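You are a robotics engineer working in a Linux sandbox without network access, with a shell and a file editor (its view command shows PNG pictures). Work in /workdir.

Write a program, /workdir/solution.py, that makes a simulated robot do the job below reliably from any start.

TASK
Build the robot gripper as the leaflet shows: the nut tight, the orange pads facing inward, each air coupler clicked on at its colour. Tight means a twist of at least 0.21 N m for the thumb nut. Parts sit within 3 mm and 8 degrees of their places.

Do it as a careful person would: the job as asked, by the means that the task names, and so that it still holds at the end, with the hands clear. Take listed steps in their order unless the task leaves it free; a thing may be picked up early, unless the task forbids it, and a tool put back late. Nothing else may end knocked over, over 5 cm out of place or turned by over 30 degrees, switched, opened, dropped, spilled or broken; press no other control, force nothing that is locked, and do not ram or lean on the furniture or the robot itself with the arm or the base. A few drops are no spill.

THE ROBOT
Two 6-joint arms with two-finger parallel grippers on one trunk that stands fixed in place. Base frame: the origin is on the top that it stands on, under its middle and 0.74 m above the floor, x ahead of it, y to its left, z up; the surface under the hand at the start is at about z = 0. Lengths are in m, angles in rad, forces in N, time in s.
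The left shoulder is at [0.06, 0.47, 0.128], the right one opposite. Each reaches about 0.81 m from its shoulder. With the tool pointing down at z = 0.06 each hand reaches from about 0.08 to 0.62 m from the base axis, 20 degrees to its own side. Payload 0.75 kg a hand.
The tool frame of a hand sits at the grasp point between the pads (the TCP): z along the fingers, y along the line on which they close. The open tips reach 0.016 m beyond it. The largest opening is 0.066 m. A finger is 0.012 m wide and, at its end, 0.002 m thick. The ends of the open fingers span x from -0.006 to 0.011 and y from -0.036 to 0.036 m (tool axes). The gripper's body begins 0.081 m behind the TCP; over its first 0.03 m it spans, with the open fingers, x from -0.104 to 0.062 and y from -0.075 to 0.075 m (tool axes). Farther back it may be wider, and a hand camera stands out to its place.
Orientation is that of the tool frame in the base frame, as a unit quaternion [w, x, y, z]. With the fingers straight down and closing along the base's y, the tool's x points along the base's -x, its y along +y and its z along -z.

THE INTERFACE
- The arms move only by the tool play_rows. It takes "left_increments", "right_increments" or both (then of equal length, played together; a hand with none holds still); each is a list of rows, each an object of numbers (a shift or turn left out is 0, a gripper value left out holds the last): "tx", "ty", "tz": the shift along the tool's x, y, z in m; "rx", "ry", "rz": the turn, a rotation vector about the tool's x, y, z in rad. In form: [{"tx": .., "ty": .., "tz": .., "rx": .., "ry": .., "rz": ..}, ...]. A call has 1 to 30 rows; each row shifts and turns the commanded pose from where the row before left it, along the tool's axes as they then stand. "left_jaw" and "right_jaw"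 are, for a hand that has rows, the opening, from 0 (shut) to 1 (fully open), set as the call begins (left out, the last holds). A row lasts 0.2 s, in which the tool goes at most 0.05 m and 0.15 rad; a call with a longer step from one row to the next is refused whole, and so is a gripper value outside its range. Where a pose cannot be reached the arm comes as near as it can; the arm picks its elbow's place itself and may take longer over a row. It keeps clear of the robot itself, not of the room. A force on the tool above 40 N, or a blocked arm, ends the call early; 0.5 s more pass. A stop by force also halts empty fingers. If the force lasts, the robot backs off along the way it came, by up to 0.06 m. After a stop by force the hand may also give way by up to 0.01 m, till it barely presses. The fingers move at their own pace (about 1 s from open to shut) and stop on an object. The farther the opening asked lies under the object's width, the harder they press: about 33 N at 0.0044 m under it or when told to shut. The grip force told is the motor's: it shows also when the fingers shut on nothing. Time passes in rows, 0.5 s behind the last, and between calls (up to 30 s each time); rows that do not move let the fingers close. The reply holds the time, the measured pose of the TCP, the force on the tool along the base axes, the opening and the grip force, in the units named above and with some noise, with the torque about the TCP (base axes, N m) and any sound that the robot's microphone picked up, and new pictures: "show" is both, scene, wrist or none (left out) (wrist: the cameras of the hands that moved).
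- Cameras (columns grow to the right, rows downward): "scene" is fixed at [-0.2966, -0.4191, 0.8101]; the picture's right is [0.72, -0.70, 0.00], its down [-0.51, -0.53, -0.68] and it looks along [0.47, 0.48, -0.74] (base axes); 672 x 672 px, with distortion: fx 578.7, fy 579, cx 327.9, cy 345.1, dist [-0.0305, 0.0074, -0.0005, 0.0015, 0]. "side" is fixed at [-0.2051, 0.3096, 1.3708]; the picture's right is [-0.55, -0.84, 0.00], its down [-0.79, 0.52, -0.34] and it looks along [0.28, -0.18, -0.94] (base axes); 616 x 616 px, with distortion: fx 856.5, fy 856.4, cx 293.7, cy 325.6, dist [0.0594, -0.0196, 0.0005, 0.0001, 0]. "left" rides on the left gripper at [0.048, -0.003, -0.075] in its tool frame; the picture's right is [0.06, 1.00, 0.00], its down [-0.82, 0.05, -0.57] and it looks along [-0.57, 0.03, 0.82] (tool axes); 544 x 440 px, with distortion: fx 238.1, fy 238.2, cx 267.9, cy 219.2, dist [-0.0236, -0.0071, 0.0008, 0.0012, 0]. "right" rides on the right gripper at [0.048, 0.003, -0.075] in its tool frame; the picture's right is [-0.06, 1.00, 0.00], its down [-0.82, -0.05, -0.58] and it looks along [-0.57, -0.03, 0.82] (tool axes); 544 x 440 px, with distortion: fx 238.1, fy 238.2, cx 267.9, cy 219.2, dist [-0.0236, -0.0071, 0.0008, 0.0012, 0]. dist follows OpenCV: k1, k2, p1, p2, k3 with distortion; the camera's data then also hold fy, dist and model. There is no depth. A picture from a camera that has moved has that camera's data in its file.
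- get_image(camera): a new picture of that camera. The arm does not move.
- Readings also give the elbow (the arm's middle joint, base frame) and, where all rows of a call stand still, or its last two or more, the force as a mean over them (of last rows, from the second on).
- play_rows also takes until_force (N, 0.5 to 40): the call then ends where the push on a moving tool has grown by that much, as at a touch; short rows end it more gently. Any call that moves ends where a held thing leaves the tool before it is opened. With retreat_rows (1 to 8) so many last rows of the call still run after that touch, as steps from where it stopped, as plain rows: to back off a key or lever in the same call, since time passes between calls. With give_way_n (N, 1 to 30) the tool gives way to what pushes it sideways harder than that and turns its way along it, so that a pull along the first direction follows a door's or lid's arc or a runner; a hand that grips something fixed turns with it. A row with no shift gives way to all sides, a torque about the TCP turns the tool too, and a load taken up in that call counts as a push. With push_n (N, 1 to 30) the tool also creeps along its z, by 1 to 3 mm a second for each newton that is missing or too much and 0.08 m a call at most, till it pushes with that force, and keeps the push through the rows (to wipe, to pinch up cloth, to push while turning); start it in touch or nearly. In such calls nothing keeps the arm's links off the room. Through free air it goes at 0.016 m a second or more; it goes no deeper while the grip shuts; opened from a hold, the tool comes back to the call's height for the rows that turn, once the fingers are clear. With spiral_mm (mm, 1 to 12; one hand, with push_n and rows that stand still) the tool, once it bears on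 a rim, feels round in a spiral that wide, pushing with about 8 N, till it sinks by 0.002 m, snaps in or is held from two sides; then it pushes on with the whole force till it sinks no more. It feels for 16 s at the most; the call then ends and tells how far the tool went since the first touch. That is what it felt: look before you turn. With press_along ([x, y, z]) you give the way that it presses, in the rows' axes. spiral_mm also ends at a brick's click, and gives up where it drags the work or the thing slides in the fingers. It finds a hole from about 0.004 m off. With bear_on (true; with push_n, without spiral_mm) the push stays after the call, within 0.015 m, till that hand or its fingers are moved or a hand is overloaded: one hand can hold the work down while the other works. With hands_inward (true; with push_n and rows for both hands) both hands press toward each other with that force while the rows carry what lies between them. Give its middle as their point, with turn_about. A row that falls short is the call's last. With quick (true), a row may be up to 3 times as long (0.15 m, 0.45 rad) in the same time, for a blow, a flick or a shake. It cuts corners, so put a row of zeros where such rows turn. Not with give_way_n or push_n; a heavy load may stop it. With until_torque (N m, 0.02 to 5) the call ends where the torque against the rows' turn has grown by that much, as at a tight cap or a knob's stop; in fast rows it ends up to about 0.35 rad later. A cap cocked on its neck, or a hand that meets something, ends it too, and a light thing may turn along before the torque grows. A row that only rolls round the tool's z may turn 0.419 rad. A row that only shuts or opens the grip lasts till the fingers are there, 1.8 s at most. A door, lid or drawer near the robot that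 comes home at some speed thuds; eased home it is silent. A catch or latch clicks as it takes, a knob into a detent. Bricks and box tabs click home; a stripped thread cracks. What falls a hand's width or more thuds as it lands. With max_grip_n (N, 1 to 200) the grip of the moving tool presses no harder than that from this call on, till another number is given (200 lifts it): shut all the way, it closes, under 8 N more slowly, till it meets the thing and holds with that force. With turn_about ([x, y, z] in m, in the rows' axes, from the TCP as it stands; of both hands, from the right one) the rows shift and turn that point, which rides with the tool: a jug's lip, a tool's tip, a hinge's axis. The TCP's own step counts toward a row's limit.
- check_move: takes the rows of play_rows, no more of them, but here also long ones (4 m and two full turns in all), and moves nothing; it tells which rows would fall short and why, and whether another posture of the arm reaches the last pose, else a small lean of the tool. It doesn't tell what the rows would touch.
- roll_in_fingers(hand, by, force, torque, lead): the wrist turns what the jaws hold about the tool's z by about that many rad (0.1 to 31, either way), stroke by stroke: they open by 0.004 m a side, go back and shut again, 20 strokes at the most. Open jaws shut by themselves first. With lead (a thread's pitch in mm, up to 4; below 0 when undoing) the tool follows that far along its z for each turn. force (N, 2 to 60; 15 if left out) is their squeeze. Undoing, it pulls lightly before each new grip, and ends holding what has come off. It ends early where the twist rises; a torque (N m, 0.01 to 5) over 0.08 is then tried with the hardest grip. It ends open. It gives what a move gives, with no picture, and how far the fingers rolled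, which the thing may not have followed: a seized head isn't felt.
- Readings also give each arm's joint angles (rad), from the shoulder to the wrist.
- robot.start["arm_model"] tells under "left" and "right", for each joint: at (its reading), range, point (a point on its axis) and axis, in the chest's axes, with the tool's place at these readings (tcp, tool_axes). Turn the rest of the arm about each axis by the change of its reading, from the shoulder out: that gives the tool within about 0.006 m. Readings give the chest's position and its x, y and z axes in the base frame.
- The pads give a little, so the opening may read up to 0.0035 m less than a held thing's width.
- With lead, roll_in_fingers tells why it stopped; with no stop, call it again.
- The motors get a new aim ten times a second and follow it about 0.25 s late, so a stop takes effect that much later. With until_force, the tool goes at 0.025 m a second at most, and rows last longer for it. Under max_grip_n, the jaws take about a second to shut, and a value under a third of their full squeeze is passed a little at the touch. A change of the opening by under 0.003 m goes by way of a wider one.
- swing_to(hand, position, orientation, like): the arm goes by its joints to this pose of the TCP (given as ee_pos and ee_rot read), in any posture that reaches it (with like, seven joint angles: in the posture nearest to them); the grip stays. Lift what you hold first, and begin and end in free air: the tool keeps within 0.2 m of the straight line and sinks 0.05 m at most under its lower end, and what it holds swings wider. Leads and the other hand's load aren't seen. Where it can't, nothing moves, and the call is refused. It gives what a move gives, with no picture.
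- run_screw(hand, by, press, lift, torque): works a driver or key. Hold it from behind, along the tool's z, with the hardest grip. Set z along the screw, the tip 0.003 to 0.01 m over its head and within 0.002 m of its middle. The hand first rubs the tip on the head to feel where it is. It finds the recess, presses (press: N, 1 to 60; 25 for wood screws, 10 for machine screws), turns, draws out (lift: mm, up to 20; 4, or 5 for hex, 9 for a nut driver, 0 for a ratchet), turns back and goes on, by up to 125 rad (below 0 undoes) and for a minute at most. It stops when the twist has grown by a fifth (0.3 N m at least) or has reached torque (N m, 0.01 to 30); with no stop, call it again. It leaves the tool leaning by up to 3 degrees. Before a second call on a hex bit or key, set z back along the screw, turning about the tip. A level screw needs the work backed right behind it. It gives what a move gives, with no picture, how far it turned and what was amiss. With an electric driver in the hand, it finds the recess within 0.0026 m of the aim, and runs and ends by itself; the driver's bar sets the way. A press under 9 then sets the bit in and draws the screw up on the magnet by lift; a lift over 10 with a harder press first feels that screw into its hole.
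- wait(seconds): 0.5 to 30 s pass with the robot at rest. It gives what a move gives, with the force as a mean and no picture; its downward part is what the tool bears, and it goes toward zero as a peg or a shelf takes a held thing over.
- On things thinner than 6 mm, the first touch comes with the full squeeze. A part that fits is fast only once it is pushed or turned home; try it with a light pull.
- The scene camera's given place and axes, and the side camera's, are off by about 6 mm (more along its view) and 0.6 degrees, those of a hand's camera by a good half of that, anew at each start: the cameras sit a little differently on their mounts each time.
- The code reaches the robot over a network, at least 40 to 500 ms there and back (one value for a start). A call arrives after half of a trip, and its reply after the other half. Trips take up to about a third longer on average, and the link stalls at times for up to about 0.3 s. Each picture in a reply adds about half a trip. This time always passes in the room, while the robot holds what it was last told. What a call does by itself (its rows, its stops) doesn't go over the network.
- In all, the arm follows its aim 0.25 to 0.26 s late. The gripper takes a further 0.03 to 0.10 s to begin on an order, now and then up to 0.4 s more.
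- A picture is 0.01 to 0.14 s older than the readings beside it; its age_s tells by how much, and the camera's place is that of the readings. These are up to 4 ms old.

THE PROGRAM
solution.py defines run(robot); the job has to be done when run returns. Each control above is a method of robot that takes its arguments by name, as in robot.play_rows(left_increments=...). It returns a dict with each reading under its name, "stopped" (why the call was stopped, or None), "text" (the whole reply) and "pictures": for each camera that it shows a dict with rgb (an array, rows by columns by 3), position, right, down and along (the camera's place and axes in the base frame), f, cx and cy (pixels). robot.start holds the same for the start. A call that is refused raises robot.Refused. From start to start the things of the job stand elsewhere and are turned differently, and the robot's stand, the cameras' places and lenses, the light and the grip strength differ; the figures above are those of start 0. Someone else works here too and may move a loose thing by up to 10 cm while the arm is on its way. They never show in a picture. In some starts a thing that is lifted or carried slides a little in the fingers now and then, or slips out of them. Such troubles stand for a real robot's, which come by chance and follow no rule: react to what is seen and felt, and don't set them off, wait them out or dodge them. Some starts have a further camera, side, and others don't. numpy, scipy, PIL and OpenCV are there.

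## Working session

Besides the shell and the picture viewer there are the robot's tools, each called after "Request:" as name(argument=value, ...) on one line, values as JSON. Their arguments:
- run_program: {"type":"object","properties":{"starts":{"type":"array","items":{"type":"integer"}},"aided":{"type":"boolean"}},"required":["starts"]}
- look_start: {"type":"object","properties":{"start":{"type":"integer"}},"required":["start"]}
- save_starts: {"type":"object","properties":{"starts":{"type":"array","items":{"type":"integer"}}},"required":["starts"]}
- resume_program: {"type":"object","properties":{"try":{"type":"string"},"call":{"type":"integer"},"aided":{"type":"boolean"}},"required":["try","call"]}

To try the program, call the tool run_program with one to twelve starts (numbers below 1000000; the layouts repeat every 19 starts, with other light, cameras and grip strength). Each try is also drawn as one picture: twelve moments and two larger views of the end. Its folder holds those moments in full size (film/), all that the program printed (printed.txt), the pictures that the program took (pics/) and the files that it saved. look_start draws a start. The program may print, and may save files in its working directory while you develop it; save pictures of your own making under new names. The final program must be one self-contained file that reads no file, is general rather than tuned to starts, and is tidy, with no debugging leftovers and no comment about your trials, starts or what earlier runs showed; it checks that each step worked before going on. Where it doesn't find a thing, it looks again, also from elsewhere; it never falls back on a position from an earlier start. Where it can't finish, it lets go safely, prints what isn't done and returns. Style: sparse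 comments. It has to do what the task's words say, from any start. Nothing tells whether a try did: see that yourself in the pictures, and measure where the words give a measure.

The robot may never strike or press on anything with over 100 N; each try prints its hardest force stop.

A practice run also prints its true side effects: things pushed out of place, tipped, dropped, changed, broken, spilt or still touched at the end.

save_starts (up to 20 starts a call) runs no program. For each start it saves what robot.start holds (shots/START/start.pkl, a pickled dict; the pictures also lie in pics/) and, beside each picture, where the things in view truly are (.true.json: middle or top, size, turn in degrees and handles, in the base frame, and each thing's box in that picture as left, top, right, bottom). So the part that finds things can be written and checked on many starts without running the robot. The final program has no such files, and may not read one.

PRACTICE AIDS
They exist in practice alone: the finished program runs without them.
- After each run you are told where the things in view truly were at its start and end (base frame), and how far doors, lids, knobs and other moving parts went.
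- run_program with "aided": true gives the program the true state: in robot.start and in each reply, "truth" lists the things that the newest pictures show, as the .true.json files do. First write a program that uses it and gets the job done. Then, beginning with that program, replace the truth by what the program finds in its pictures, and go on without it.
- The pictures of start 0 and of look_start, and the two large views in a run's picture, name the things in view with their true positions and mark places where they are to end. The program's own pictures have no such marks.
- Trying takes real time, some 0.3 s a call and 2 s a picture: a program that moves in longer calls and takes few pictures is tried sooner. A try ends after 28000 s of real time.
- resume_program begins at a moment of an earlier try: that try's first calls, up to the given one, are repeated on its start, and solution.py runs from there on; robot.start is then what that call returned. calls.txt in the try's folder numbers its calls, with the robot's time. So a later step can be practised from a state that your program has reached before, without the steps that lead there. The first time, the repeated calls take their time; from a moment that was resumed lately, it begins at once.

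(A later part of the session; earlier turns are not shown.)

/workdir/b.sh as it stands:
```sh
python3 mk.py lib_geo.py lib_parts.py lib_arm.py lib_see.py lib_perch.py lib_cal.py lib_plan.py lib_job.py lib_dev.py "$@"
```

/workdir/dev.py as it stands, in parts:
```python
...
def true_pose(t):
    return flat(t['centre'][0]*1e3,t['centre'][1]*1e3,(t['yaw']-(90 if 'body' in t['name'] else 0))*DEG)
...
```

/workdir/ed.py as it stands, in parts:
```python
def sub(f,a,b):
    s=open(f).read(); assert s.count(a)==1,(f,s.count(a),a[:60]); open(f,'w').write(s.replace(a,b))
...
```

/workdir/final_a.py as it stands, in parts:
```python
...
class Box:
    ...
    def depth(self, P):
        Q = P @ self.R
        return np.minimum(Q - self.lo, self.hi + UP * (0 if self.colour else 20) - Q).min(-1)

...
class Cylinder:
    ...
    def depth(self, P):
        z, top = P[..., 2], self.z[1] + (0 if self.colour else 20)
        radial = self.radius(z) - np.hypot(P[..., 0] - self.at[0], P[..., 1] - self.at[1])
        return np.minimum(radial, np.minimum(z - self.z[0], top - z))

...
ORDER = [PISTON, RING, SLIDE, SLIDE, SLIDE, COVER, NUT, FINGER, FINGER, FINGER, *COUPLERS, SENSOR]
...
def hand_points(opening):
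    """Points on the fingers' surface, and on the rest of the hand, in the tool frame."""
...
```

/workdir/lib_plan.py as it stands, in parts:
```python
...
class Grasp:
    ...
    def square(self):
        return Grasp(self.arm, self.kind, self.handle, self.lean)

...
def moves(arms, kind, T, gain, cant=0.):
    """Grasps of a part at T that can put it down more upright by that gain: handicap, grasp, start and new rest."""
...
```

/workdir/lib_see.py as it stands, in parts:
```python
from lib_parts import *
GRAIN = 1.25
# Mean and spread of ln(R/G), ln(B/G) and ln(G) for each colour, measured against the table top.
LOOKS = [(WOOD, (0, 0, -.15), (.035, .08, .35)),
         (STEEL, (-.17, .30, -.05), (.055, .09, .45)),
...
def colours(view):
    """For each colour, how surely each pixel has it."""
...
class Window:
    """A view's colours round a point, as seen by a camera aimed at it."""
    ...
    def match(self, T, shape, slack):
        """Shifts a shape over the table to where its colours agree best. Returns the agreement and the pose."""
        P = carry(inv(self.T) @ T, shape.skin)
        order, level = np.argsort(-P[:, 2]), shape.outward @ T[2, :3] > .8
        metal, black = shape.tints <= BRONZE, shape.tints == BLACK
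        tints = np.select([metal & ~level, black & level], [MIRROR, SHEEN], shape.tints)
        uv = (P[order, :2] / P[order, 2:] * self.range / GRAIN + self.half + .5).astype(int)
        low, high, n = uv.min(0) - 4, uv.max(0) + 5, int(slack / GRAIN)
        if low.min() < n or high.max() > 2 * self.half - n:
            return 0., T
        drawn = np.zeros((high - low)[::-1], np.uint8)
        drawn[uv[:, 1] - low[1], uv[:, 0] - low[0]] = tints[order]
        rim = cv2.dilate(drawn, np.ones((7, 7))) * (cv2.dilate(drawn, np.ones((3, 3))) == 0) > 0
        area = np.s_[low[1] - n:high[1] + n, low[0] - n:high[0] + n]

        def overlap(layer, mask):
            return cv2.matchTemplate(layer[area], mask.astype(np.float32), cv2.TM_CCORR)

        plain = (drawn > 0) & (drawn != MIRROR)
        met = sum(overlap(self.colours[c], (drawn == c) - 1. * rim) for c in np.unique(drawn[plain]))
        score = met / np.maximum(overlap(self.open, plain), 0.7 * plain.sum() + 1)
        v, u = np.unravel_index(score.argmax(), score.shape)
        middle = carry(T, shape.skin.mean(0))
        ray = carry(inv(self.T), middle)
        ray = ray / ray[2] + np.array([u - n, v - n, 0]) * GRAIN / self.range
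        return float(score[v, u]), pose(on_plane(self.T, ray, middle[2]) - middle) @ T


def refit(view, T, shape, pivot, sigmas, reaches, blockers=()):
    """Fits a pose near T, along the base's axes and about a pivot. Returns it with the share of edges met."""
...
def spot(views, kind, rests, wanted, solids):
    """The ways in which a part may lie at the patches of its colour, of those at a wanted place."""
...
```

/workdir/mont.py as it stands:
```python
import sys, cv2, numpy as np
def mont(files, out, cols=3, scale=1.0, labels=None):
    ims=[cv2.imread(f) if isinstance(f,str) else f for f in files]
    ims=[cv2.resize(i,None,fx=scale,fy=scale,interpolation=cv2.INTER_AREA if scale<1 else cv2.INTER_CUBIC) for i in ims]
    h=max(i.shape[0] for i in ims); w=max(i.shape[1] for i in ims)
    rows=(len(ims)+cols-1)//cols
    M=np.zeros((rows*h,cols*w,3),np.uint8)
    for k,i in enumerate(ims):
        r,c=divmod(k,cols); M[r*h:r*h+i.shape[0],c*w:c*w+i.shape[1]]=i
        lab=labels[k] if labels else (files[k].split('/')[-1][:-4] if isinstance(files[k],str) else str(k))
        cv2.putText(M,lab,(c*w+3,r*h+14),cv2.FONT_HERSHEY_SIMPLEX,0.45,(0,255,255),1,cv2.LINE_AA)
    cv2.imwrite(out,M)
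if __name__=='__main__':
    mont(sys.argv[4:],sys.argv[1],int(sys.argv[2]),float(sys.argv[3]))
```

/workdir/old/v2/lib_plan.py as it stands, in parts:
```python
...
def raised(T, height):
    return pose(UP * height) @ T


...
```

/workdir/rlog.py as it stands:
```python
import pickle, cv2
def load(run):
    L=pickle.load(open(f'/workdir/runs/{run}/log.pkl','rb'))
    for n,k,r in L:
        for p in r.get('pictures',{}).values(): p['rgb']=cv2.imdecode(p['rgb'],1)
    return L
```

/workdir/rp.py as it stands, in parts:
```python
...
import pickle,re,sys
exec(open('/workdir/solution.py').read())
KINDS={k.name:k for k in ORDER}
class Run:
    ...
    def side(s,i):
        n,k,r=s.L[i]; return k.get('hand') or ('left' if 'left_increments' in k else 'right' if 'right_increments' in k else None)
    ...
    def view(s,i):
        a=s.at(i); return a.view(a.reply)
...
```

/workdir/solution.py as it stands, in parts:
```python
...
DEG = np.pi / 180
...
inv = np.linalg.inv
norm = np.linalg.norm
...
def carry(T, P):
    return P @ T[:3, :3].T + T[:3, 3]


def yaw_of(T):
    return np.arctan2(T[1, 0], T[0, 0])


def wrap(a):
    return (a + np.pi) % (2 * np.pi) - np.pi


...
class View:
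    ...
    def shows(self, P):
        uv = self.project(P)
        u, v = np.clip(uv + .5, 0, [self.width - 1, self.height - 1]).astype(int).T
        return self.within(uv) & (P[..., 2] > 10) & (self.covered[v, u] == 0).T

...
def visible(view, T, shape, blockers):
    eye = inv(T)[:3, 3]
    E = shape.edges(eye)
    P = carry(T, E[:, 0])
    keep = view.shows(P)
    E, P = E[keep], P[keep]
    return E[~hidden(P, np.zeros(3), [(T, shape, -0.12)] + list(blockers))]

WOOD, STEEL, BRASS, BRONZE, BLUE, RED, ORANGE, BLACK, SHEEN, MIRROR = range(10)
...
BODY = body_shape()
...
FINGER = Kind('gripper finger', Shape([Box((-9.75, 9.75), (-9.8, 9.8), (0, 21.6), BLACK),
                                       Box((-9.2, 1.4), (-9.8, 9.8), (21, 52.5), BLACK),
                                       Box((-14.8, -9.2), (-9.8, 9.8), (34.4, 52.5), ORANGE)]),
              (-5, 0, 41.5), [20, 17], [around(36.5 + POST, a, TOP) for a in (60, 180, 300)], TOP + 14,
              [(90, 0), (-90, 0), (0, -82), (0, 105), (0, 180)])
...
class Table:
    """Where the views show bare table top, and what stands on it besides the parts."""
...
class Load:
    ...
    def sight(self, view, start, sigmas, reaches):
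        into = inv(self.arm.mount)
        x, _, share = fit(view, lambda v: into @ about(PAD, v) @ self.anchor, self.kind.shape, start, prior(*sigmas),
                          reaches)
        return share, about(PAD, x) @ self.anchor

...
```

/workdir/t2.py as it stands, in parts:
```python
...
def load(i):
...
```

```bash
cd /workdir; cat lib_plan.py; cat tail.py
```

```text
from lib_cal import *
from itertools import product
SLANTS = np.array([0, 12, -12, 24, -24, 36, -36, 44, -44, 52, -52, 60, -60]) * DEG
LEANS = SLANTS[:5]


class Scene:
    """Where things stand. Fitted parts are given in the body's frame, loose ones in the base's."""

    def __init__(self, arms):
        self.body, self.table, self.fitted, self.loose, self.mishaps = None, None, [], [], []
        self.trunk = [(np.eye(4), Cylinder(52, (0, 100), STEEL)),
                      (pose(R=rot([0, -.25, 0])), Cylinder(35, (0, 800), STEEL))]
        for arm in arms:
            self.trunk += [(flat(*arm.shoulder[:2]), Cylinder(r, (0, h), STEEL)) for r, h in ((55, 170), (90, 25))]

    def fixtures(self):
        return self.trunk + (self.table.clutter if self.table else [])

    def assembly(self):
        if self.body is None:
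            return []
        return [(self.body, BODY)] + [(self.body @ part.T, part.kind.shape) for part in self.fitted]

    def solids(self, but=None):
        return self.assembly() + [(part.T, part.kind.shape) for part in self.loose if part is not but]

    def top(self):
        return max([STUD] + [part.T[2, 3] + part.kind.shape.height for part in self.fitted])

    def missing(self, kind):
        """The kind's empty seats, in the body's frame."""
        taken = [part.T[:2, 3] for part in self.fitted if part.kind is kind]
        return [seat for seat in kind.seats if all(norm(p - seat[:2, 3]) > 10 for p in taken)]

    def seat_under(self, part):
        """The empty seat that a loose part has dropped into, if any."""
        for seat in self.missing(part.kind):
            T = inv(self.body @ seat) @ part.T
            if (norm(T[:2, 3]) < 3.5 and part.T[2, 3] < part.kind.gate - 3 and T[2, 2] > .98
                    and (part.kind.round or T[0, 0] > .95)):
                return seat
        return None

    def lacks(self, kind):
        return sum(part.kind is kind for part in self.loose) < len(self.missing(kind))

    def gaps(self, T, opening, but=None, load=None):
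        """The clearance of the fingers with their load, and that of the rest of the hand."""
        fingers, housing = hand_points(opening)
        if load is not None:
            fingers = np.r_[fingers, load]
        P = carry(T, np.r_[fingers, housing])
        gap = P[:, 2].copy()
        near = [(S, shape) for S, shape in self.solids(but) if norm(S[:2, 3] - T[:2, 3]) < shape.radius + 150]
        for S, solid in near + self.fixtures():
            gap = np.minimum(gap, -solid.depth(carry(inv(S), P)))
        return gap[:len(fingers)].min(), gap[len(fingers):].min()

    def free_spots(self):
        """Places on the bare table, the handiest first."""
        spots = []
        for p in np.mgrid[130:440:25, -300:301:25].reshape(2, -1).T:
            room = min([self.table.room_at(p)] + [norm(T[:2, 3] - p) - shape.radius for T, shape in self.solids()])
            if room > 34:
                spots.append((max(0, 65 - room) / 10 + norm(p - self.body[:2, 3]) / 100 + abs(p[0] - 270) / 100, p))
        return [p for _, p in sorted(spots, key=lambda spot: spot[0])]


def spins(kind, T):
    """The poses that come to the same as T."""
    return [T @ flat(yaw=a) for a in np.arange(18) * np.pi / 9] if kind.round and abs(T[2, 2]) > .95 else [T]


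class Grasp:
    """A hand on one of a part's handles, leaning about the line on which it closes.

    cant: how far that line is tipped as the hand comes down; the part settles square between the pads.
    """

    def __init__(self, arm, kind, handle, lean, cant=0.):
        self.arm, self.kind, self.handle, self.lean, self.width = arm, kind, handle, lean, handle.width
        shallow = min(4 * abs(np.sin(lean)), 1.5 + 2 * abs(np.cos(lean)))
        R = handle.R @ DOWN @ rot([0, lean, 0]) @ rot([cant, 0, 0])
        self.hold = pose((2, 0, TIP - 4.5 + shallow)) @ inv(pose(handle.at, R))
        self.opening = min(FULL_OPENING, self.width + 14)

    def square(self):
        return Grasp(self.arm, self.kind, self.handle, self.lean)

    def strain(self, scene, tool, above, opening, but):
        """How awkward it is to bring the tool down from above; infinite if it can't be done."""
        arm = self.arm
        stretch = max(arm.stretch(tool), arm.stretch(above))
        q = arm.solve(tool) if stretch < 0.99 else None
        if q is None or arm.room(q) < 0.1 or q[2] > FOLDED:
            return np.inf
        tips, housing = np.min([scene.gaps(T, opening, but) for T in (tool, (tool + above) / 2, above)], 0)
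        if tips < -1 or housing < 4:
            return np.inf
        mishaps = sum(norm(tool[:3, :3] - T[:3, :3]) < .6 and norm(tool[:2, 3] - T[:2, 3]) < 60 for T in scene.mishaps)
        posture = max(0, stretch - .93) * 25 + max(0, .35 - arm.room(q)) * 6 + max(0, q[2] + .2 - FOLDED) * 5
        closeness = max(0, 3 - tips) * .8 + max(0, 8 - tips) * .1 + max(0, 25 - housing) * .1
        return posture + closeness + mishaps * 1.5

    def poised(self, T):
        """The tool pose with the fingertips a little above the part at T."""
        top = carry(T, self.kind.shape.corners[:, 0])[:, 2].max()
        return raised(T, top + 12.5 - carry(T, self.handle.at)[2]) @ inv(self.hold)

    def hover(self, T):
        """The tool pose from which the part at T is first looked at."""
        tool = self.poised(T)
        return tool @ pose(UP * -max(20, 80 - carry(tool, UP * TIP)[2]))

    def pick_strain(self, scene, part, T):
        return self.strain(scene, T @ inv(self.hold), self.hover(T), self.opening + 4, part)

    def seat_strain(self, scene, seat, but=None):
        tool = raised(scene.body @ seat, self.kind.short) @ inv(self.hold)
        above = raised(tool, scene.top() + 14 - seat[2, 3] - self.kind.short)
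        return self.strain(scene, tool, above, self.width + 4, but)

    def place(self, scene, rest, but=None, onward=lambda T: 0):
        """Where to put the part down in that rest, with the strain of that and of what is to follow."""
        best = (np.inf, None)
        if carry(rest @ inv(self.hold), hand_points(self.opening)[1])[:, 2].min() < 4:
            return best
        for count, p in enumerate(scene.free_spots()[:40]):
            for yaw in np.arange(12) * np.pi / 6:
                T = flat(*p, yaw) @ rest
                strain = self.strain(scene, T @ inv(self.hold), self.hover(T), self.opening, but) + count * .1
                if strain < best[0]:
                    best = min(best, (strain + onward(T), T), key=lambda o: o[0])
            if best[0] < 1 + count * (.3 if rest[2, 2] > .95 else 2):
                break
        return best


class Plan:
    """Takes a part, seen as standing at start, to a seat in the body's frame or else to a place on the table."""

    def __init__(self, cost=np.inf, grasp=None, part=None, start=None, seat=None, place=None):
        self.cost, self.grasp, self.part, self.start, self.seat, self.place = cost, grasp, part, start, seat, place


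def plan_fit(arms, scene, part):
    """The least awkward way to take an upright part straight to its seat."""
    kind, best = part.kind, Plan()
    for lean in LEANS:
        for arm, handle in product(arms, kind.upright_handles):
            grasp, handicap = Grasp(arm, kind, handle, lean), abs(lean) * 8 + handle.handicap
            if handicap > best.cost:
                continue
            cost, start = min(((grasp.pick_strain(scene, part, T), T) for T in spins(kind, part.T)), key=lambda o: o[0])
            for seat in [T for S in scene.missing(kind) for T in spins(kind, S)]:
                outward = seat[:2, 3] / max(norm(seat[:2, 3]), 1)
                total = handicap + cost + .5 * (norm(outward) + (seat @ inv(grasp.hold))[:2, 0] @ outward) ** 2
                if total < best.cost:
                    total += grasp.seat_strain(scene, seat, part)
                    best = Plan(total, grasp, part, start, seat) if total < best.cost else best
    return best


def moves(arms, kind, T, gain, cant=0.):
    """Grasps of a part at T that can put it down more upright by that gain: handicap, grasp, start and new rest."""
    for start, handle in product(spins(kind, T), kind.handles):
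        up = start[2, :3] @ handle.R
        for arm, slant in product(arms, SLANTS if abs(up[1]) < .72 else []):
            lean = wrap(slant - np.arctan2(-up[0], up[2]))
            for rest in kind.rests:
                _, sideways, rise = rest[2, :3] @ handle.R @ DOWN @ rot([0, lean, 0])
                better = rest[2, 2] - start[2, 2]
                if abs(sideways) < .3 and rise < -.54 and better > gain and (better > .2 or abs(slant) < .5):
                    handicap = handle.handicap + abs(slant) + 12 * (1 - rest[2, 2]) + 4 * abs(up[1])
                    yield handicap, Grasp(arm, kind, handle, lean, cant), start, rest


def plan_shift(arms, scene, part):
    """A way to put a part down in a handier place: upright, or else so that it can be righted from there."""
    def picks(T, gain, cants):
        found = [(handicap + grasp.pick_strain(scene, part, start), grasp, start, rest)
                 for cant in cants for handicap, grasp, start, rest in moves(arms, part.kind, T, gain, cant * DEG)]
        return sorted((pick for pick in found if pick[0] < np.inf), key=lambda pick: pick[0])

    def onward(T):
        if T[2, 2] < .95 and T.tobytes() not in known:
            known[T.tobytes()] = min([pick[0] for pick in picks(T, .2, [0])], default=np.inf)
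        return known.get(T.tobytes(), 0)

    best, known = Plan(), {}
    for gain, cants in ((-.15, [0]), (-.15, [13, -13]), (-.15, [25, -25]), (-1.1, [0, 20, -20])):
        for count, (cost, grasp, start, rest) in enumerate(picks(part.T, gain, cants)[:16]):
            if cost < best.cost and (count < 8 or not best.grasp):
                strain, place = grasp.square().place(scene, rest, part, onward)
                best = Plan(cost + strain, grasp, part, start, place=place) if cost + strain < best.cost else best
        if best.grasp:
            break
    return best


def drawn_in(arm, T, height):
    """The pose over T at that height, nearer to the shoulder where the arm is too short."""
    T = raised(T, max(0, height - T[2, 3]))
    inward = (arm.shoulder - T[:3, 3]) * [1, 1, 0]
    while arm.stretch(T) > 0.975:
        T = pose(inward / norm(inward) * 5) @ T
    return T


def route(arm, scene, goal, load=None):
    """Joint waypoints to the tool pose goal that keep the hand and its load clear."""
    def clearance(q):
        return min(scene.gaps(arm.fk(q + arm.offsets), arm.opening, load=load))

    def lifted(T, q, height):
        above = arm.solve(drawn_in(arm, T, height), q)
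        return q if above is None else above

    def slack(stops):
        worst = np.inf
        for a, b in zip([arm.q] + stops, stops):
            for u in np.linspace(0, 1, 3 + int(np.abs(b - a).max() / .08))[1:-1]:
                q = a + u * (b - a)
                p = arm.fk(q + arm.offsets)[:3, 3]
                wanted = min([22] + [gap - 2 + .15 * norm(p - at) for gap, at in ends])
                worst = min(worst, clearance(q) - wanted)
        return worst

    end, ready, here = arm.solve(goal), arm.solve(ready_pose(arm)), arm.tool
    if end is None:
        raise Trouble('out of reach')
    ends = [(clearance(arm.q), here[:3, 3]), (clearance(end), goal[:3, 3])]
    options = [[end]]
    for height in (120, 150, 185, 230):
        up, over = lifted(here, arm.q, height), lifted(goal, end, height)
        options += [[up, end], [over, end], [up, over, end]]
        for rolls in ([up[5]], [over[5]], [up[5], over[5]]) if height > 150 else []:
            options.append([up] + [np.r_[ready[:5], roll] for roll in rolls] + [over, end])
    best = (-np.inf, None)
    for stops in sorted((stops for stops in options if arm.q[2] > STRAIGHT or len(stops) > 3), key=len):
        room = slack(stops)
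        if room >= 0:
            return stops
        best = max(best, (room, stops), key=lambda option: option[0])
    note('route slack', best[0])
    if best[0] < -14:
        raise Trouble('no clear way')
    return best[1]


def ready_pose(arm):
    return pose((230, np.sign(arm.shoulder[1]) * 290, 230), DOWN)


def parked_pose(arm):
    return pose((270, np.sign(arm.shoulder[1]) * 430, 270), DOWN)
def run(robot):
    job = Job(robot)
    try:
        job.work()
        print(f'The gripper is built; the nut took {job.twist:.2f} N m.')
    except Trouble as trouble:
        print(f'Stopped, because {trouble}. Not done: {", ".join(job.left_undone())}.')
    finally:
        job.finish()
```

```bash
cd /workdir/runs/017_start44/pics; ls | grep -E '^5[4-7].*png' | tr '\n' ' '; python3 ../../../mont.py /workdir/v/a.png 3 0.9 $(ls 55[0-9]_*.png 56[0-9]_*.png | tail -6)
```

```text
540_left.png 542_left.png 544_left.png 546_left.png 548_left.png 550_left.png 554_left.png 555_left.png 561_left.png 566_left.png 568_left.png 570_left.png 572_left.png 574_left.png 576_left.png 578_left.png 
```

View /workdir/v/a.png

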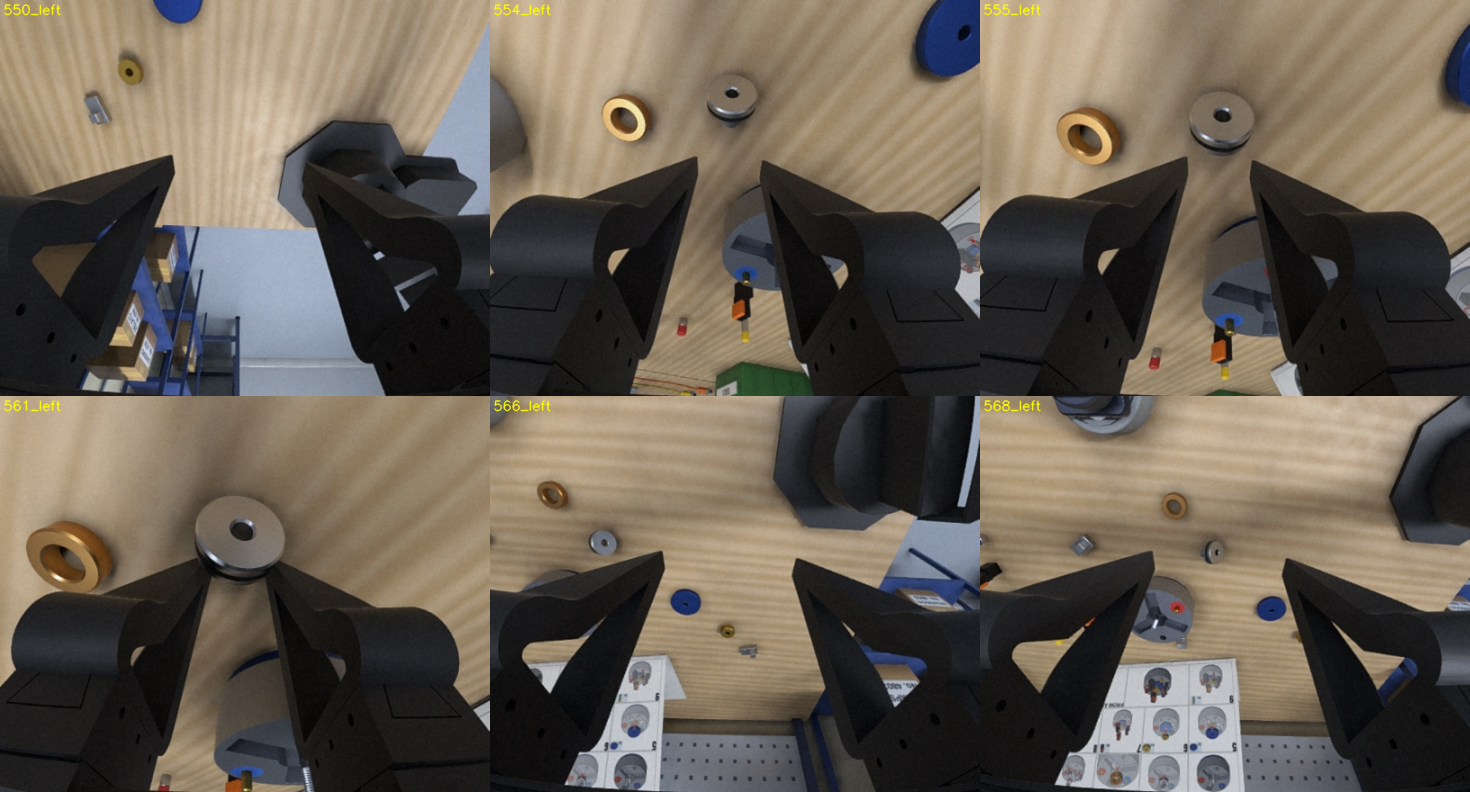

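```bash
cd /workdir; mkdir -p old/v6; cp lib_*.py tail.py old/v6/; cat ed.py; cat t2.py; sh b.sh; cat > w19.py <<'E'
"""all survey views of toppled parts in dev runs: score breakdown at the fitted true pose"""
from rp import *
import glob,os
out=[]
for d in sorted(glob.glob('runs/01[3-9]_*')+glob.glob('runs/02*')):
    if not os.path.exists(d+'/log.pkl') or not os.path.exists(d+'/notes.txt') or ' CAL ' not in open(d+'/notes.txt').read(): continue
    R=Run(d[5:]); seen=set()
    for i,(n,k,r) in enumerate(R.L):
        if i==0 or 'refused' in r or R.side(i) not in r.get('pictures',{}): continue
        for t in r.get('truth') or []:
            if t['name'] in KINDS and t['tilt']>40 and t['centre'][2]<.03:
                key=(t['name'],t['tilt']//8,tuple(np.round(np.array(t['centre'][:2])*30)))
                if key not in seen: seen.add(key); print(d[5:],i,t['name'],t['tilt'],t['centre'])
E
python3 w19.py
```

```text
def sub(f,a,b):
    s=open(f).read(); assert s.count(a)==1,(f,s.count(a),a[:60]); open(f,'w').write(s.replace(a,b))
def cut(f,a,b,new):
    s=open(f).read(); i=s.index(a); j=s.index(b,i) if b else len(s); open(f,'w').write(s[:i]+new+s[j:])
import sys,pickle,time,json
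exec(open('solution.py').read())
KINDS={k.name:k for k in ORDER}
class FakeTable:
    def __init__(s,c): s.clutter=c
    def room_at(s,p): return min([200]+[-b.depth(carry(inv(T),np.r_[p[:2],5])) for T,b in s.clutter])
def load(i):
    S=pickle.load(open(f'shots/{i}/start.pkl','rb')); th={}
    for c in ('scene','side'):
        try:
            for t in json.load(open(f'shots/{i}/pics/000_{c}.true.json'))['things']: th[(t['name'],tuple(t.get('centre',())))]=t
        except FileNotFoundError: pass
    class R: start=S
    job=Job(R); true=Scene(job.arms); cl=[]
    for t in th.values():
        if 'centre' not in t: continue
        T=true_pose(t)
        if 'body' in t['name']: true.body=T
        elif t['name'] in KINDS: true.loose.append(Part(KINDS[t['name']],T))
        elif 'leaflet' in t['name']: cl.append((T @ flat(yaw=np.pi / 2) @ pose((-105, 0, 0), rot([0, .537, 0])), Box((0, 200), (-212, 212), (0, 310), STEEL)))
        elif 'size' in t and t['centre'][2] > 0 and t['size'][2] > .03: cl.append((T, Box(np.array([-500, 500]) * t['size'][0], np.array([-500, 500]) * t['size'][1], (0, t['size'][2] * 1e3), STEEL)))
    true.table=FakeTable(cl); return job,true
if __name__=='__main__':
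  for i in map(int,sys.argv[1:]):
    job,scene=load(i); worst=[]; t0=time.process_time()
    for arm in job.arms:
        side=np.sign(arm.shoulder[1]); g=[]
        for T in [parked_pose(arm)]+[drawn_in(arm,pose((x,y*side,240),rot([0,-l*DEG,0])@DOWN),0) for x,y,l in LOOKOUTS]+[parked_pose(arm)]:
            for q in route(arm,job.scene,T):
                g.append(min(min(scene.gaps(arm.fk(arm.q+u*(q-arm.q)),66)) for u in np.linspace(0,1,15))); arm.q=q
        worst.append((int(min(g)),int(np.argmin(g))))
    job.scene=scene; out=[]
    for kind in ORDER:
        for _ in range(3):
            try: plan=job.choose(kind)
            except Trouble as t: out.append('NONE(%s)'%t); break
            out.append('%s%.1f%s'%(plan.grasp.arm.side[0],plan.cost,'/%d'%round(plan.grasp.lean/DEG) if plan.grasp.lean else '')+('' if plan.seat is not None else '->(%d,%d)'%tuple(plan.place[:2,3])))
            scene.loose.remove(plan.part)
            if plan.seat is not None: scene.fitted.append(Part(kind,plan.seat)); break
            scene.loose.append(Part(kind,plan.place))
    print(i,worst,' '.join(out),'%.0fs'%(time.process_time()-t0),flush=True)
013_start18 251 jaw slide 90 [0.471, -0.069, 0.01]
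014_start19 126 jaw sensor 90 [0.269, -0.159, 0.006]
014_start19 174 gripper finger 82 [0.15, -0.104, 0.011]
014_start19 227 gripper finger 82 [0.274, 0.051, 0.011]
014_start19 237 gripper finger 82 [0.273, 0.049, 0.012]
014_start19 519 jaw slide 90 [0.218, -0.138, 0.01]
014_start22 78 jaw sensor 90 [0.278, -0.312, 0.006]
014_start22 130 jaw slide 106 [0.33, -0.034, 0.009]
014_start22 295 thumb nut 180 [0.12, -0.154, 0.009]
014_start22 343 thumb nut 180 [0.152, -0.275, 0.009]
014_start23 176 jaw sensor 90 [0.24, -0.195, 0.006]
014_start23 553 gripper finger 82 [0.277, 0.018, 0.011]
014_start24 179 jaw sensor 90 [0.36, 0.114, 0.006]
014_start25 81 gripper finger 82 [0.078, -0.147, 0.011]
014_start25 151 gripper finger 105 [0.217, 0.133, 0.011]
014_start25 200 gripper finger 105 [0.216, 0.134, 0.011]
014_start25 212 gripper finger 82 [0.31, 0.171, 0.011]
014_start26 83 jaw sensor 90 [0.285, -0.225, 0.006]
014_start27 78 jaw sensor 90 [0.29, -0.126, 0.006]
014_start28 82 jaw sensor 90 [0.157, -0.002, 0.006]
014_start28 130 gripper finger 82 [0.225, 0.353, 0.011]
014_start28 239 gripper finger 82 [0.215, 0.35, 0.011]
014_start28 341 gripper finger 105 [0.26, -0.051, 0.011]
014_start28 393 gripper finger 82 [0.329, -0.089, 0.011]
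014_start28 885 gripper finger 82 [0.252, -0.101, 0.011]
014_start28 941 gripper finger 105 [0.297, -0.055, 0.011]
014_start28 1009 gripper finger 82 [0.248, -0.014, 0.011]
014_start28 1150 gripper finger 90 [0.234, -0.045, 0.01]
014_start28 1215 gripper finger 82 [0.247, -0.134, 0.011]
014_start29 80 gripper finger 82 [0.407, -0.191, 0.011]
014_start29 134 gripper finger 82 [0.21, 0.118, 0.011]
014_start30 268 jaw sensor 90 [0.129, -0.177, 0.006]
014_start30 316 jaw sensor 90 [0.225, -0.182, 0.006]
015_start34 411 gripper finger 90 [0.248, -0.279, 0.01]
015_start34 459 gripper finger 82 [0.267, -0.218, 0.011]
015_start34 658 blue air coupler 90 [0.389, -0.011, 0.008]
015_start34 712 blue air coupler 90 [0.33, -0.199, 0.008]
015_start34 733 blue air coupler 89 [0.204, 0.027, 0.008]
015_start37 78 piston 90 [0.297, 0.112, 0.017]
015_start37 345 jaw slide 109 [0.337, 0.143, 0.016]
015_start37 444 jaw slide 90 [0.358, 0.026, 0.018]
015_start39 257 jaw slide 106 [0.264, 0.269, 0.009]
015_start39 319 jaw slide 90 [0.261, 0.271, 0.01]
015_start39 330 jaw slide 90 [0.232, 0.127, 0.01]
015_start39 575 gripper finger 82 [0.36, -0.065, 0.011]
016_start12 144 jaw slide 90 [0.189, 0.054, 0.01]
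016_start12 776 gripper finger 82 [0.165, -0.141, 0.011]
016_start12 884 gripper finger 90 [0.428, 0.094, 0.01]
016_start12 933 gripper finger 90 [0.278, 0.054, 0.01]
016_start12 953 gripper finger 90 [0.226, -0.019, 0.01]
016_start14 904 gripper finger 82 [0.474, -0.131, 0.011]
016_start14 990 gripper finger 82 [0.23, -0.1, 0.011]
016_start14 1054 red air coupler 89 [0.32, -0.142, 0.008]
016_start14 1105 red air coupler 90 [0.229, -0.098, 0.008]
016_start17 493 jaw slide 90 [0.273, 0.08, 0.01]
016_start17 1215 jaw sensor 90 [0.149, 0.071, 0.006]
016_start17 1254 jaw sensor 90 [0.151, 0.073, 0.006]
016_start17 1265 jaw sensor 90 [0.302, 0.097, 0.006]
016_start3 254 jaw slide 90 [0.035, -0.056, 0.01]
016_start5 296 thumb nut 90 [0.29, 0.176, 0.014]
016_start5 438 gripper finger 90 [0.361, 0.103, 0.01]
016_start5 515 gripper finger 82 [0.214, -0.065, 0.011]
016_start5 616 gripper finger 90 [0.287, 0.175, 0.01]
016_start8 283 jaw slide 90 [0.189, 0.051, 0.01]
016_start8 323 jaw slide 90 [0.114, -0.175, 0.01]
019_start44 5 piston 123 [0.201, 0.116, 0.014]
```

```bash
cd /workdir; sh b.sh; cp solution.py old/v6/dev.py; sed -i "s#exec(open('/workdir/solution.py').read())#import os; exec(open(os.environ.get('SOL','/workdir/solution.py')).read())#" rp.py
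python3 - <<'E'
from ed import *
sub('lib_see.py',"""        order, level = np.argsort(-P[:, 2]), shape.outward @ T[2, :3] > .8
        metal, black = shape.tints <= BRONZE, shape.tints == BLACK
        tints = np.select([metal & ~level, black & level], [MIRROR, SHEEN], shape.tints)
""","""        order, outward, sight = np.argsort(-P[:, 2]), shape.outward @ T[:3, :3].T, self.T[:3, 2]
        # Metal has its own colour only where it mirrors what is above the table.
        skyward = sight[2] - 2 * (outward @ sight) * outward[:, 2] > SKY
        metal, black = shape.tints <= BRONZE, shape.tints == BLACK
        tints = np.select([metal & ~skyward, black & (outward[:, 2] > .8)], [MIRROR, SHEEN], shape.tints)
""")
sub('lib_see.py',"GRAIN = 1.25\n","GRAIN = 1.25\nSKY = .2\n")
E
sh b.sh; cat > w20.py <<'E'
from rp import *
R=Run(sys.argv[1]); k=KINDS[sys.argv[2]]
idx=[int(n.split()[0]) for n in R.notes if ' SURVEY ' in n][-16:]
t=[t for i in idx for t in R.L[i][2]['truth'] if t['name']==k.name][0]
c=np.array(t['centre'])*1e3
V=[R.view(i) for i in idx]
p=max([p for p in spot(V,k,k.rests[2:3],lambda s:norm(s-c)<45,[])],key=lambda p:p.score); print(p.score,p.middle,p.T[:3,2])
for i,v in zip(idx,V):
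    if not v.shows(carry(inv(v.T),c[None]))[0]: continue
    w=Window(v,p.middle,70); T=w.match(p.T,k.shape,3)[1]
    for reaches in ((6, 4), (4, 2.5, 2)): T,share=refit(v,T,k.shape,carry(T,k.middle),(2,2,.3,.002,.002,.2),reaches)
    showing = len(visible(v, inv(v.T) @ T, k.shape, [])) / (.55 * len(k.shape.corners))
    d=w.T[:3,2]; n=-T[:3,2]
    print(i,'agree %.2f share %.2f showing %.2f sky %.2f'%(w.match(T,k.shape,GRAIN)[0],share,showing,d[2]-2*(n@d)*n[2]),carry(T,k.middle)-p.middle)
E
SOL=old/v6/dev.py python3 w20.py 019_start44 piston; python3 w20.py 019_start44 piston
```

```text
1.1051648291097562 [203.27 118.1   16.8 ] [ 0.26 -0.81 -0.53]
66 agree 0.25 share 0.74 showing 1.00 sky 0.19 [ 0.07 -0.92  0.06]
68 agree 0.50 share 0.66 showing 1.11 sky -0.24 [-0.94 -0.27 -0.01]
70 agree 0.65 share 0.56 showing 1.11 sky -0.38 [-1.74 -0.32  0.02]
80 agree 0.54 share 0.75 showing 0.99 sky 0.16 [-0.    0.06  0.11]
86 agree 0.29 share 0.76 showing 1.16 sky -0.66 [-2.68  2.34  0.04]
88 agree 0.38 share 0.76 showing 1.29 sky -0.84 [-3.38  0.29  0.1 ]
1.126303494547431 [203.28 118.08  16.78] [ 0.26 -0.81 -0.53]
66 agree 0.21 share 0.74 showing 1.00 sky 0.19 [ 0.06 -0.94  0.06]
68 agree 0.58 share 0.66 showing 1.11 sky -0.24 [-0.93 -0.25 -0.01]
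70 agree 0.63 share 0.56 showing 1.11 sky -0.38 [-1.72 -0.29  0.02]
80 agree 0.65 share 0.75 showing 0.99 sky 0.16 [-0.01  0.04  0.08]
86 agree 0.46 share 0.76 showing 1.16 sky -0.66 [-2.62  2.42  0.02]
88 agree 0.52 share 0.76 showing 1.29 sky -0.84 [-3.4   0.33  0.09]
```

```bash
cd /workdir; cat > w21.py <<'E'
"""cache surveys that show a toppled part"""
from rp import *
import glob,os
out=[]
for run in sys.argv[1:]:
    R=Run(run); groups=[];cur=[]
    for n in R.notes:
        if ' SURVEY ' in n: cur.append(int(n.split()[0]))
        elif cur and (' BODY ' in n or 'TRUTH' in n): groups.append(cur); cur=[]
    seen=set(); table=None
    for gi,idx in enumerate(groups):
        T={}
        for i in idx:
            for t in R.L[i][2].get('truth') or []:
                if 'centre' in t: T[t['name'],tuple(np.round(t['centre'],2))]=t
        views=[R.view(i) for i in idx]
        if gi==0: table=Table(views)
        for t in T.values():
            if t['name'] in KINDS and t['tilt']>40 and t['centre'][2]<.03:
                key=(t['name'],t['tilt']//8,tuple(np.round(np.array(t['centre'][:2])*30)))
                if key in seen: continue
                seen.add(key); out.append((run,idx,t,list(T.values()))); print(run,idx[0],len(idx),t['name'],t['tilt'])
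pickle.dump(out,open('toppled.pkl','wb'))
E
python3 w21.py 019_start44 015_start34 015_start37 015_start39 016_start12 016_start14 016_start17 016_start5 016_start8 014_start19 014_start22 014_start24 014_start30 | wc -l
cat > w22.py <<'E'
from rp import *
def tilt(T): return np.arccos(T[2,2].clip(-1,1))/DEG
def centre(k,T):
    P=k.shape.corners[:,0]; return carry(T,(P.min(0)+P.max(0))/2)
last=None; out=[]
for run,idx,t,things in pickle.load(open('toppled.pkl','rb')):
    k=KINDS[t['name']]
    if k is FINGER and len(sys.argv)<2: continue
    if run!=last: R=Run(run); last=run
    views=[R.view(i) for i in idx]; c=np.array(t['centre'])*1e3
    B=[true_pose(x) for x in things if 'body' in x['name']]
    found=spot(views,k,k.rests,lambda s:norm(s-c)<50,[(B[0],BODY)] if B else [])
    ok=[norm(centre(k,p.T)-c)<12 and abs(tilt(p.T)-t['tilt'])<10 and (k.round or abs(wrap(yaw_of(p.T)-t['yaw']*DEG))<.35) for p in found]
    print('%s%d:%.2f/%.2f'%(k.name.split()[-1][:4],t['tilt'],max([0]+[p.score for p,o in zip(found,ok) if o]),max([0]+[p.score for p,o in zip(found,ok) if not o])),end=' ',flush=True)
print()
E
sed 's/^SKY = .2/SKY = .03/' solution.py > /tmp/s1.py
(SOL=old/v6/dev.py python3 w22.py > o1.txt &  SOL=/tmp/s1.py python3 w22.py > o2.txt; wait); cat o1.txt o2.txt
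```

```text
30
pist123:1.20/0.78 coup90:1.50/1.12 pist90:1.28/0.88 slid109:1.51/1.28 slid106:1.37/1.15 slid90:1.48/1.23 coup89:1.31/1.04 slid90:1.61/1.24 sens90:1.67/0.57 slid90:1.59/1.30 slid90:1.56/1.26 sens90:1.76/0.58 slid90:1.55/1.67 sens90:1.62/0.54 slid106:1.66/1.18 nut180:1.68/1.62 nut180:1.61/1.55 sens90:1.64/0.55 sens90:1.63/0.46 sens90:1.57/0.46 
pist123:1.25/0.78 coup90:1.50/1.08 pist90:1.21/0.90 slid109:1.50/1.28 slid106:1.37/1.14 slid90:1.46/1.22 coup89:1.27/0.98 slid90:0.00/1.41 sens90:1.65/0.28 slid90:1.58/1.29 slid90:1.54/1.24 sens90:1.74/0.39 slid90:1.53/1.66 sens90:1.60/0.34 slid106:1.65/1.17 nut180:1.66/1.61 nut180:1.60/1.55 sens90:1.65/0.32 sens90:1.62/0.16 sens90:1.57/0.19 
```

```bash
cd /workdir; cp old/v6/lib_see.py lib_see.py; python3 - <<'E'
s=open('old/v6/dev.py').read()
a="        met = sum(overlap(self.colours[c], (drawn == c) - 1. * rim) for c in np.unique(drawn[plain]))\n"
assert a in s
open('/tmp/s1.py','w').write(s.replace(a,"        met = sum(overlap(self.colours[c], (drawn == c) - rim * float(c not in (BLACK, SHEEN) or not metal.any())) for c in np.unique(drawn[plain]))\n"))
open('/tmp/s2.py','w').write(s.replace(a,"        met = sum(overlap(self.colours[c], (drawn == c) - rim * min(1, 3 * np.mean(shape.tints == min(c, BLACK)))) for c in np.unique(drawn[plain]))\n"))
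E
sed -i 's/    if k is FINGER and len(sys.argv)<2: continue/    if k.name.split()[-1] not in sys.argv[1:]: continue/' w22.py
(SOL=/tmp/s1.py python3 w22.py piston > o1.txt &  SOL=/tmp/s2.py python3 w22.py piston coupler sensor > o2.txt; wait); cat o1.txt o2.txt; SOL=/tmp/s1.py python3 w20.py 019_start44 piston
```

```text
pist123:1.25/0.89 pist90:1.34/0.98 
pist123:1.20/0.86 coup90:1.50/1.12 pist90:1.33/0.95 coup89:1.31/1.04 sens90:1.67/0.58 sens90:1.76/0.58 sens90:1.62/0.55 sens90:1.64/0.55 sens90:1.63/0.47 sens90:1.58/0.48 
1.2795438664562342 [203.28 118.13  16.79] [ 0.26 -0.81 -0.53]
66 agree 0.62 share 0.74 showing 1.00 sky 0.19 [ 0.05 -0.94  0.08]
68 agree 0.60 share 0.66 showing 1.11 sky -0.24 [-0.94 -0.29 -0.01]
70 agree 0.70 share 0.56 showing 1.11 sky -0.38 [-1.73 -0.35  0.02]
80 agree 0.70 share 0.75 showing 0.99 sky 0.16 [-0.01  0.05  0.11]
86 agree 0.85 share 0.76 showing 1.16 sky -0.66 [-2.7   2.31  0.04]
88 agree 0.90 share 0.76 showing 1.29 sky -0.84 [-3.37  0.27  0.1 ]
```

```bash
cd /workdir; python3 - <<'E'
from ed import *
sub('lib_see.py',"""        met = sum(overlap(self.colours[c], (drawn == c) - 1. * rim) for c in np.unique(drawn[plain]))
""","""        met = sum(overlap(self.colours[c], (drawn == c) - rim * float(c < BLACK or not metal.any()))
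                  for c in np.unique(drawn[plain]))
""")
sub('lib_plan.py',"""    def pick_strain(self, scene, part, T):
        return self.strain""","""    def fouls(self, T):
        \"\"\"Whether the fingers would meet the part at T anywhere but at the handle.\"\"\"
        P = [carry(inv(T) @ raised(T, h) @ inv(self.hold), hand_points(self.opening)[0]) for h in range(0, 30, 5)]
        P += [carry(inv(self.square().hold), hand_points(self.width + 2)[0])]
        return self.kind.shape.depth(np.concatenate(P)).max() > .5

    def pick_strain(self, scene, part, T):
        if not part.upright and self.fouls(T):
            return np.inf
        return self.strain""")
E
sh b.sh; cat > w23.py <<'E'
from rp import *
R=Run('019_start44')
for k in dict.fromkeys(ORDER):
    for j,rest in enumerate(k.rests):
        res={}
        for h,g,start,new in moves(R.arms[:1],k,rest,-.15):
            if j==0 and abs(g.lean)>.45: continue
            key=(k.handles.index(g.handle)); res.setdefault(key,{})[round(g.lean/DEG)]=g.fouls(start)
        bad={key:sorted(l for l,f in v.items() if f) for key,v in res.items() if any(v.values())}
        if bad: print(k.name,round(np.arccos(rest[2,2])/DEG),bad,'of',{key:len(v) for key,v in res.items()})
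E
python3 w23.py
```

```text
piston 90 {0: [-114], 1: [114]} of {0: 9, 1: 9, 2: 5, 3: 5, 4: 9, 5: 9}
piston 122 {0: [-146, -134, -122, -110], 1: [110, 122, 134, 146], 2: [-142, -134], 3: [-142, -134]} of {0: 9, 1: 9, 2: 11, 3: 11, 4: 9, 5: 9}
piston 180 {0: [-180, -168, -156, -144, -136, -128, -120, 156, 168], 1: [-180, -168, -156, 120, 128, 136, 144, 156, 168]} of {0: 9, 1: 9, 4: 9, 5: 9}
jaw slide 90 {1: [102, 114], 3: [-114, -102, -90]} of {1: 9, 3: 9, 4: 5, 5: 5}
jaw slide 90 {1: [-114, -102, -90], 3: [102, 114]} of {1: 9, 3: 9, 4: 5, 5: 5}
jaw slide 106 {1: [106, 118, 130, 142], 3: [-142, -130, -118, -106, -94, -82, -70, -62]} of {1: 10, 3: 10, 4: 13, 5: 13}
jaw slide 106 {1: [-142, -130, -118, -106, -94, -82, -70, -62], 3: [106, 118, 130, 142]} of {1: 10, 3: 10, 4: 13, 5: 13}
jaw slide 90 {0: [-114, -102, -90], 2: [90, 102, 114]} of {0: 9, 2: 9, 4: 5, 5: 5, 6: 9, 7: 9}
jaw slide 90 {0: [102, 114], 2: [-114, -102, -90]} of {0: 9, 2: 9, 4: 5, 5: 5, 6: 9, 7: 9}
jaw slide 110 {0: [-146, -134, -122, -110, -98, -86], 2: [86, 98, 110, 122, 134, 146]} of {0: 10, 2: 10, 4: 13, 5: 13, 6: 10, 7: 10}
jaw slide 145 {0: [-163, -155, 93, 101, 109, 121, 133, 145, 157, 169], 1: [-156, -144, -136, -128, -120, 120, 128, 136, 144, 156], 2: [-169, -157, -145, -133, -121, -109, -101, -93, 155, 163], 3: [-156, -144, -136, -128, -120, 120, 128, 136, 144, 156]} of {0: 11, 1: 10, 2: 11, 3: 10, 6: 11, 7: 11}
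gripper finger 180 {1: [-180, -168, -156, -144, -136, 136, 144, 156, 168], 3: [-180, -168, -156, -144, -136, 136, 144, 156, 168]} of {0: 12, 1: 13, 2: 12, 3: 13, 6: 12, 7: 12}
```

```bash
cd /workdir; python3 - <<'E'
from ed import *
sub('lib_plan.py',"""        P += [carry(inv(self.square().hold), hand_points(self.width + 2)[0])]
""","""        P += [carry(inv(self.square().hold), hand_points(self.width + 2)[0] + (x, 0, 0)) for x in (-1.5, 1.5)]
""")
E
sh b.sh; python3 w23.py | cut -c1-170 | head -4; (python3 w3.py 1 70 > o1.txt & python3 w3.py 2 70 > o2.txt; wait); cat o1.txt o2.txt | sort | cut -c1-260
```

```text
piston 90 {0: [-114, -102], 1: [102, 114]} of {0: 9, 1: 9, 2: 5, 3: 5, 4: 9, 5: 9}
piston 122 {0: [-146, -134, -122, -110], 1: [98, 110, 122, 134, 146], 2: [-142, -134], 3: [-142, -134]} of {0: 9, 1: 9, 2: 11, 3: 11, 4: 9, 5: 9}
piston 180 {0: [-180, -168, -156, -144, -136, -128, -120, 156, 168], 1: [-180, -168, -156, 120, 128, 136, 144, 156, 168]} of {0: 9, 1: 9, 4: 9, 5: 9}
jaw slide 90 {1: [90, 102, 114], 3: [-114, -102, -90, -78, -66]} of {1: 9, 3: 9, 4: 5, 5: 5}
('blue air coupler', 180) {'90,0,F': 2}
('blue air coupler', 180) {'90,0,F': 4, '90e,90,0,F[20s]': 1}
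('blue air coupler', 90) {'90e,0,F': 2, '0,F': 3, '90,0,F': 2, 'X(L12 436,-67 d81)': 1, '0e,F': 1}
('blue air coupler', 90) {'X(L16 127,-12 d78)': 1, '90,0,F': 1}
('bronze ring', 90) {'0,F': 2, '90e,0,F': 2, '90,0,F': 3}
('bronze ring', 90) {'90e,0,F': 1, '0,F': 2, '90,0,F': 1}
('gripper finger', 105) {'105e,0,F': 1, 'X(L16 83,-16 d122)': 1}
('gripper finger', 105) {'105ec,0,F': 1}
('gripper finger', 180) {'105e,0,F': 1, '82e,0,F': 2}
('gripper finger', 180) {'82e,0,F': 2, '105,0,F': 2, '105e,0,F': 1}
('gripper finger', 82) {'0e,F': 1, '0,F': 2, '82e,0,F': 1}
('gripper finger', 82) {'82,0,F': 1, '0,F': 1, '82e,0,F': 2}
('gripper finger', 90) {'0,F': 5, '90,0,F': 2}
('gripper finger', 90) {'90e,0,F': 2, '90,0,F': 1, '0,F': 2, '90,90,0,F': 1}
('jaw sensor', 180) {'90,0,F': 1}
('jaw sensor', 180) {'90,0,F': 3}
('jaw sensor', 90) {'90,0,F': 1}
('jaw sensor', 90) {'90,0,F': 2, '90e,0,F': 1, 'X(L0 79,53 d87)': 1}
('jaw slide', 106) {'90ec,0,F': 1}
('jaw slide', 106) {'90ec,0,F': 3, '90,0,F': 1, '90ec,90e,0,F': 1}
('jaw slide', 110) {'90,0,F': 1, '90e,0e,F': 1}
('jaw slide', 110) {'90e,0,F': 2}
('jaw slide', 145) {'145ec,90e,0,F[33s]': 1}
('jaw slide', 145) {'90e,0,F': 2}
('jaw slide', 90) {'90,90,0,F': 1, '90e,0,F': 5, 'X(L14 292,-51 d84)': 1, '0,F': 3, '90,0,F': 1}
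('jaw slide', 90) {'90e,0,F': 2, '90ec,0,F': 1, 'X(L8 92,-125 d90)': 1, '0,F': 1}
('piston', 122) {'90e,0,F': 1}
('piston', 122) {'90ec,0,F': 1}
('piston', 180) {'90e,0,F': 2}
('piston', 180) {'90e,0,F': 3}
('piston', 90) {'0,F': 1}
('piston', 90) {'0,F': 2}
('red air coupler', 180) {'90,0,F': 2}
('red air coupler', 180) {'90,0,F': 3}
('red air coupler', 90) {'0,F': 1, '90e,0,F': 1}
('red air coupler', 90) {'0,F': 2, '90ec,0,F': 1}
('thumb nut', 180) {'90,0,F': 4}
('thumb nut', 180) {'90,0,F': 4}
('thumb nut', 90) {'90,0,F': 1, '0,F': 1}
('thumb nut', 90) {'90,0,F': 1, '90e,0,F': 1}
```

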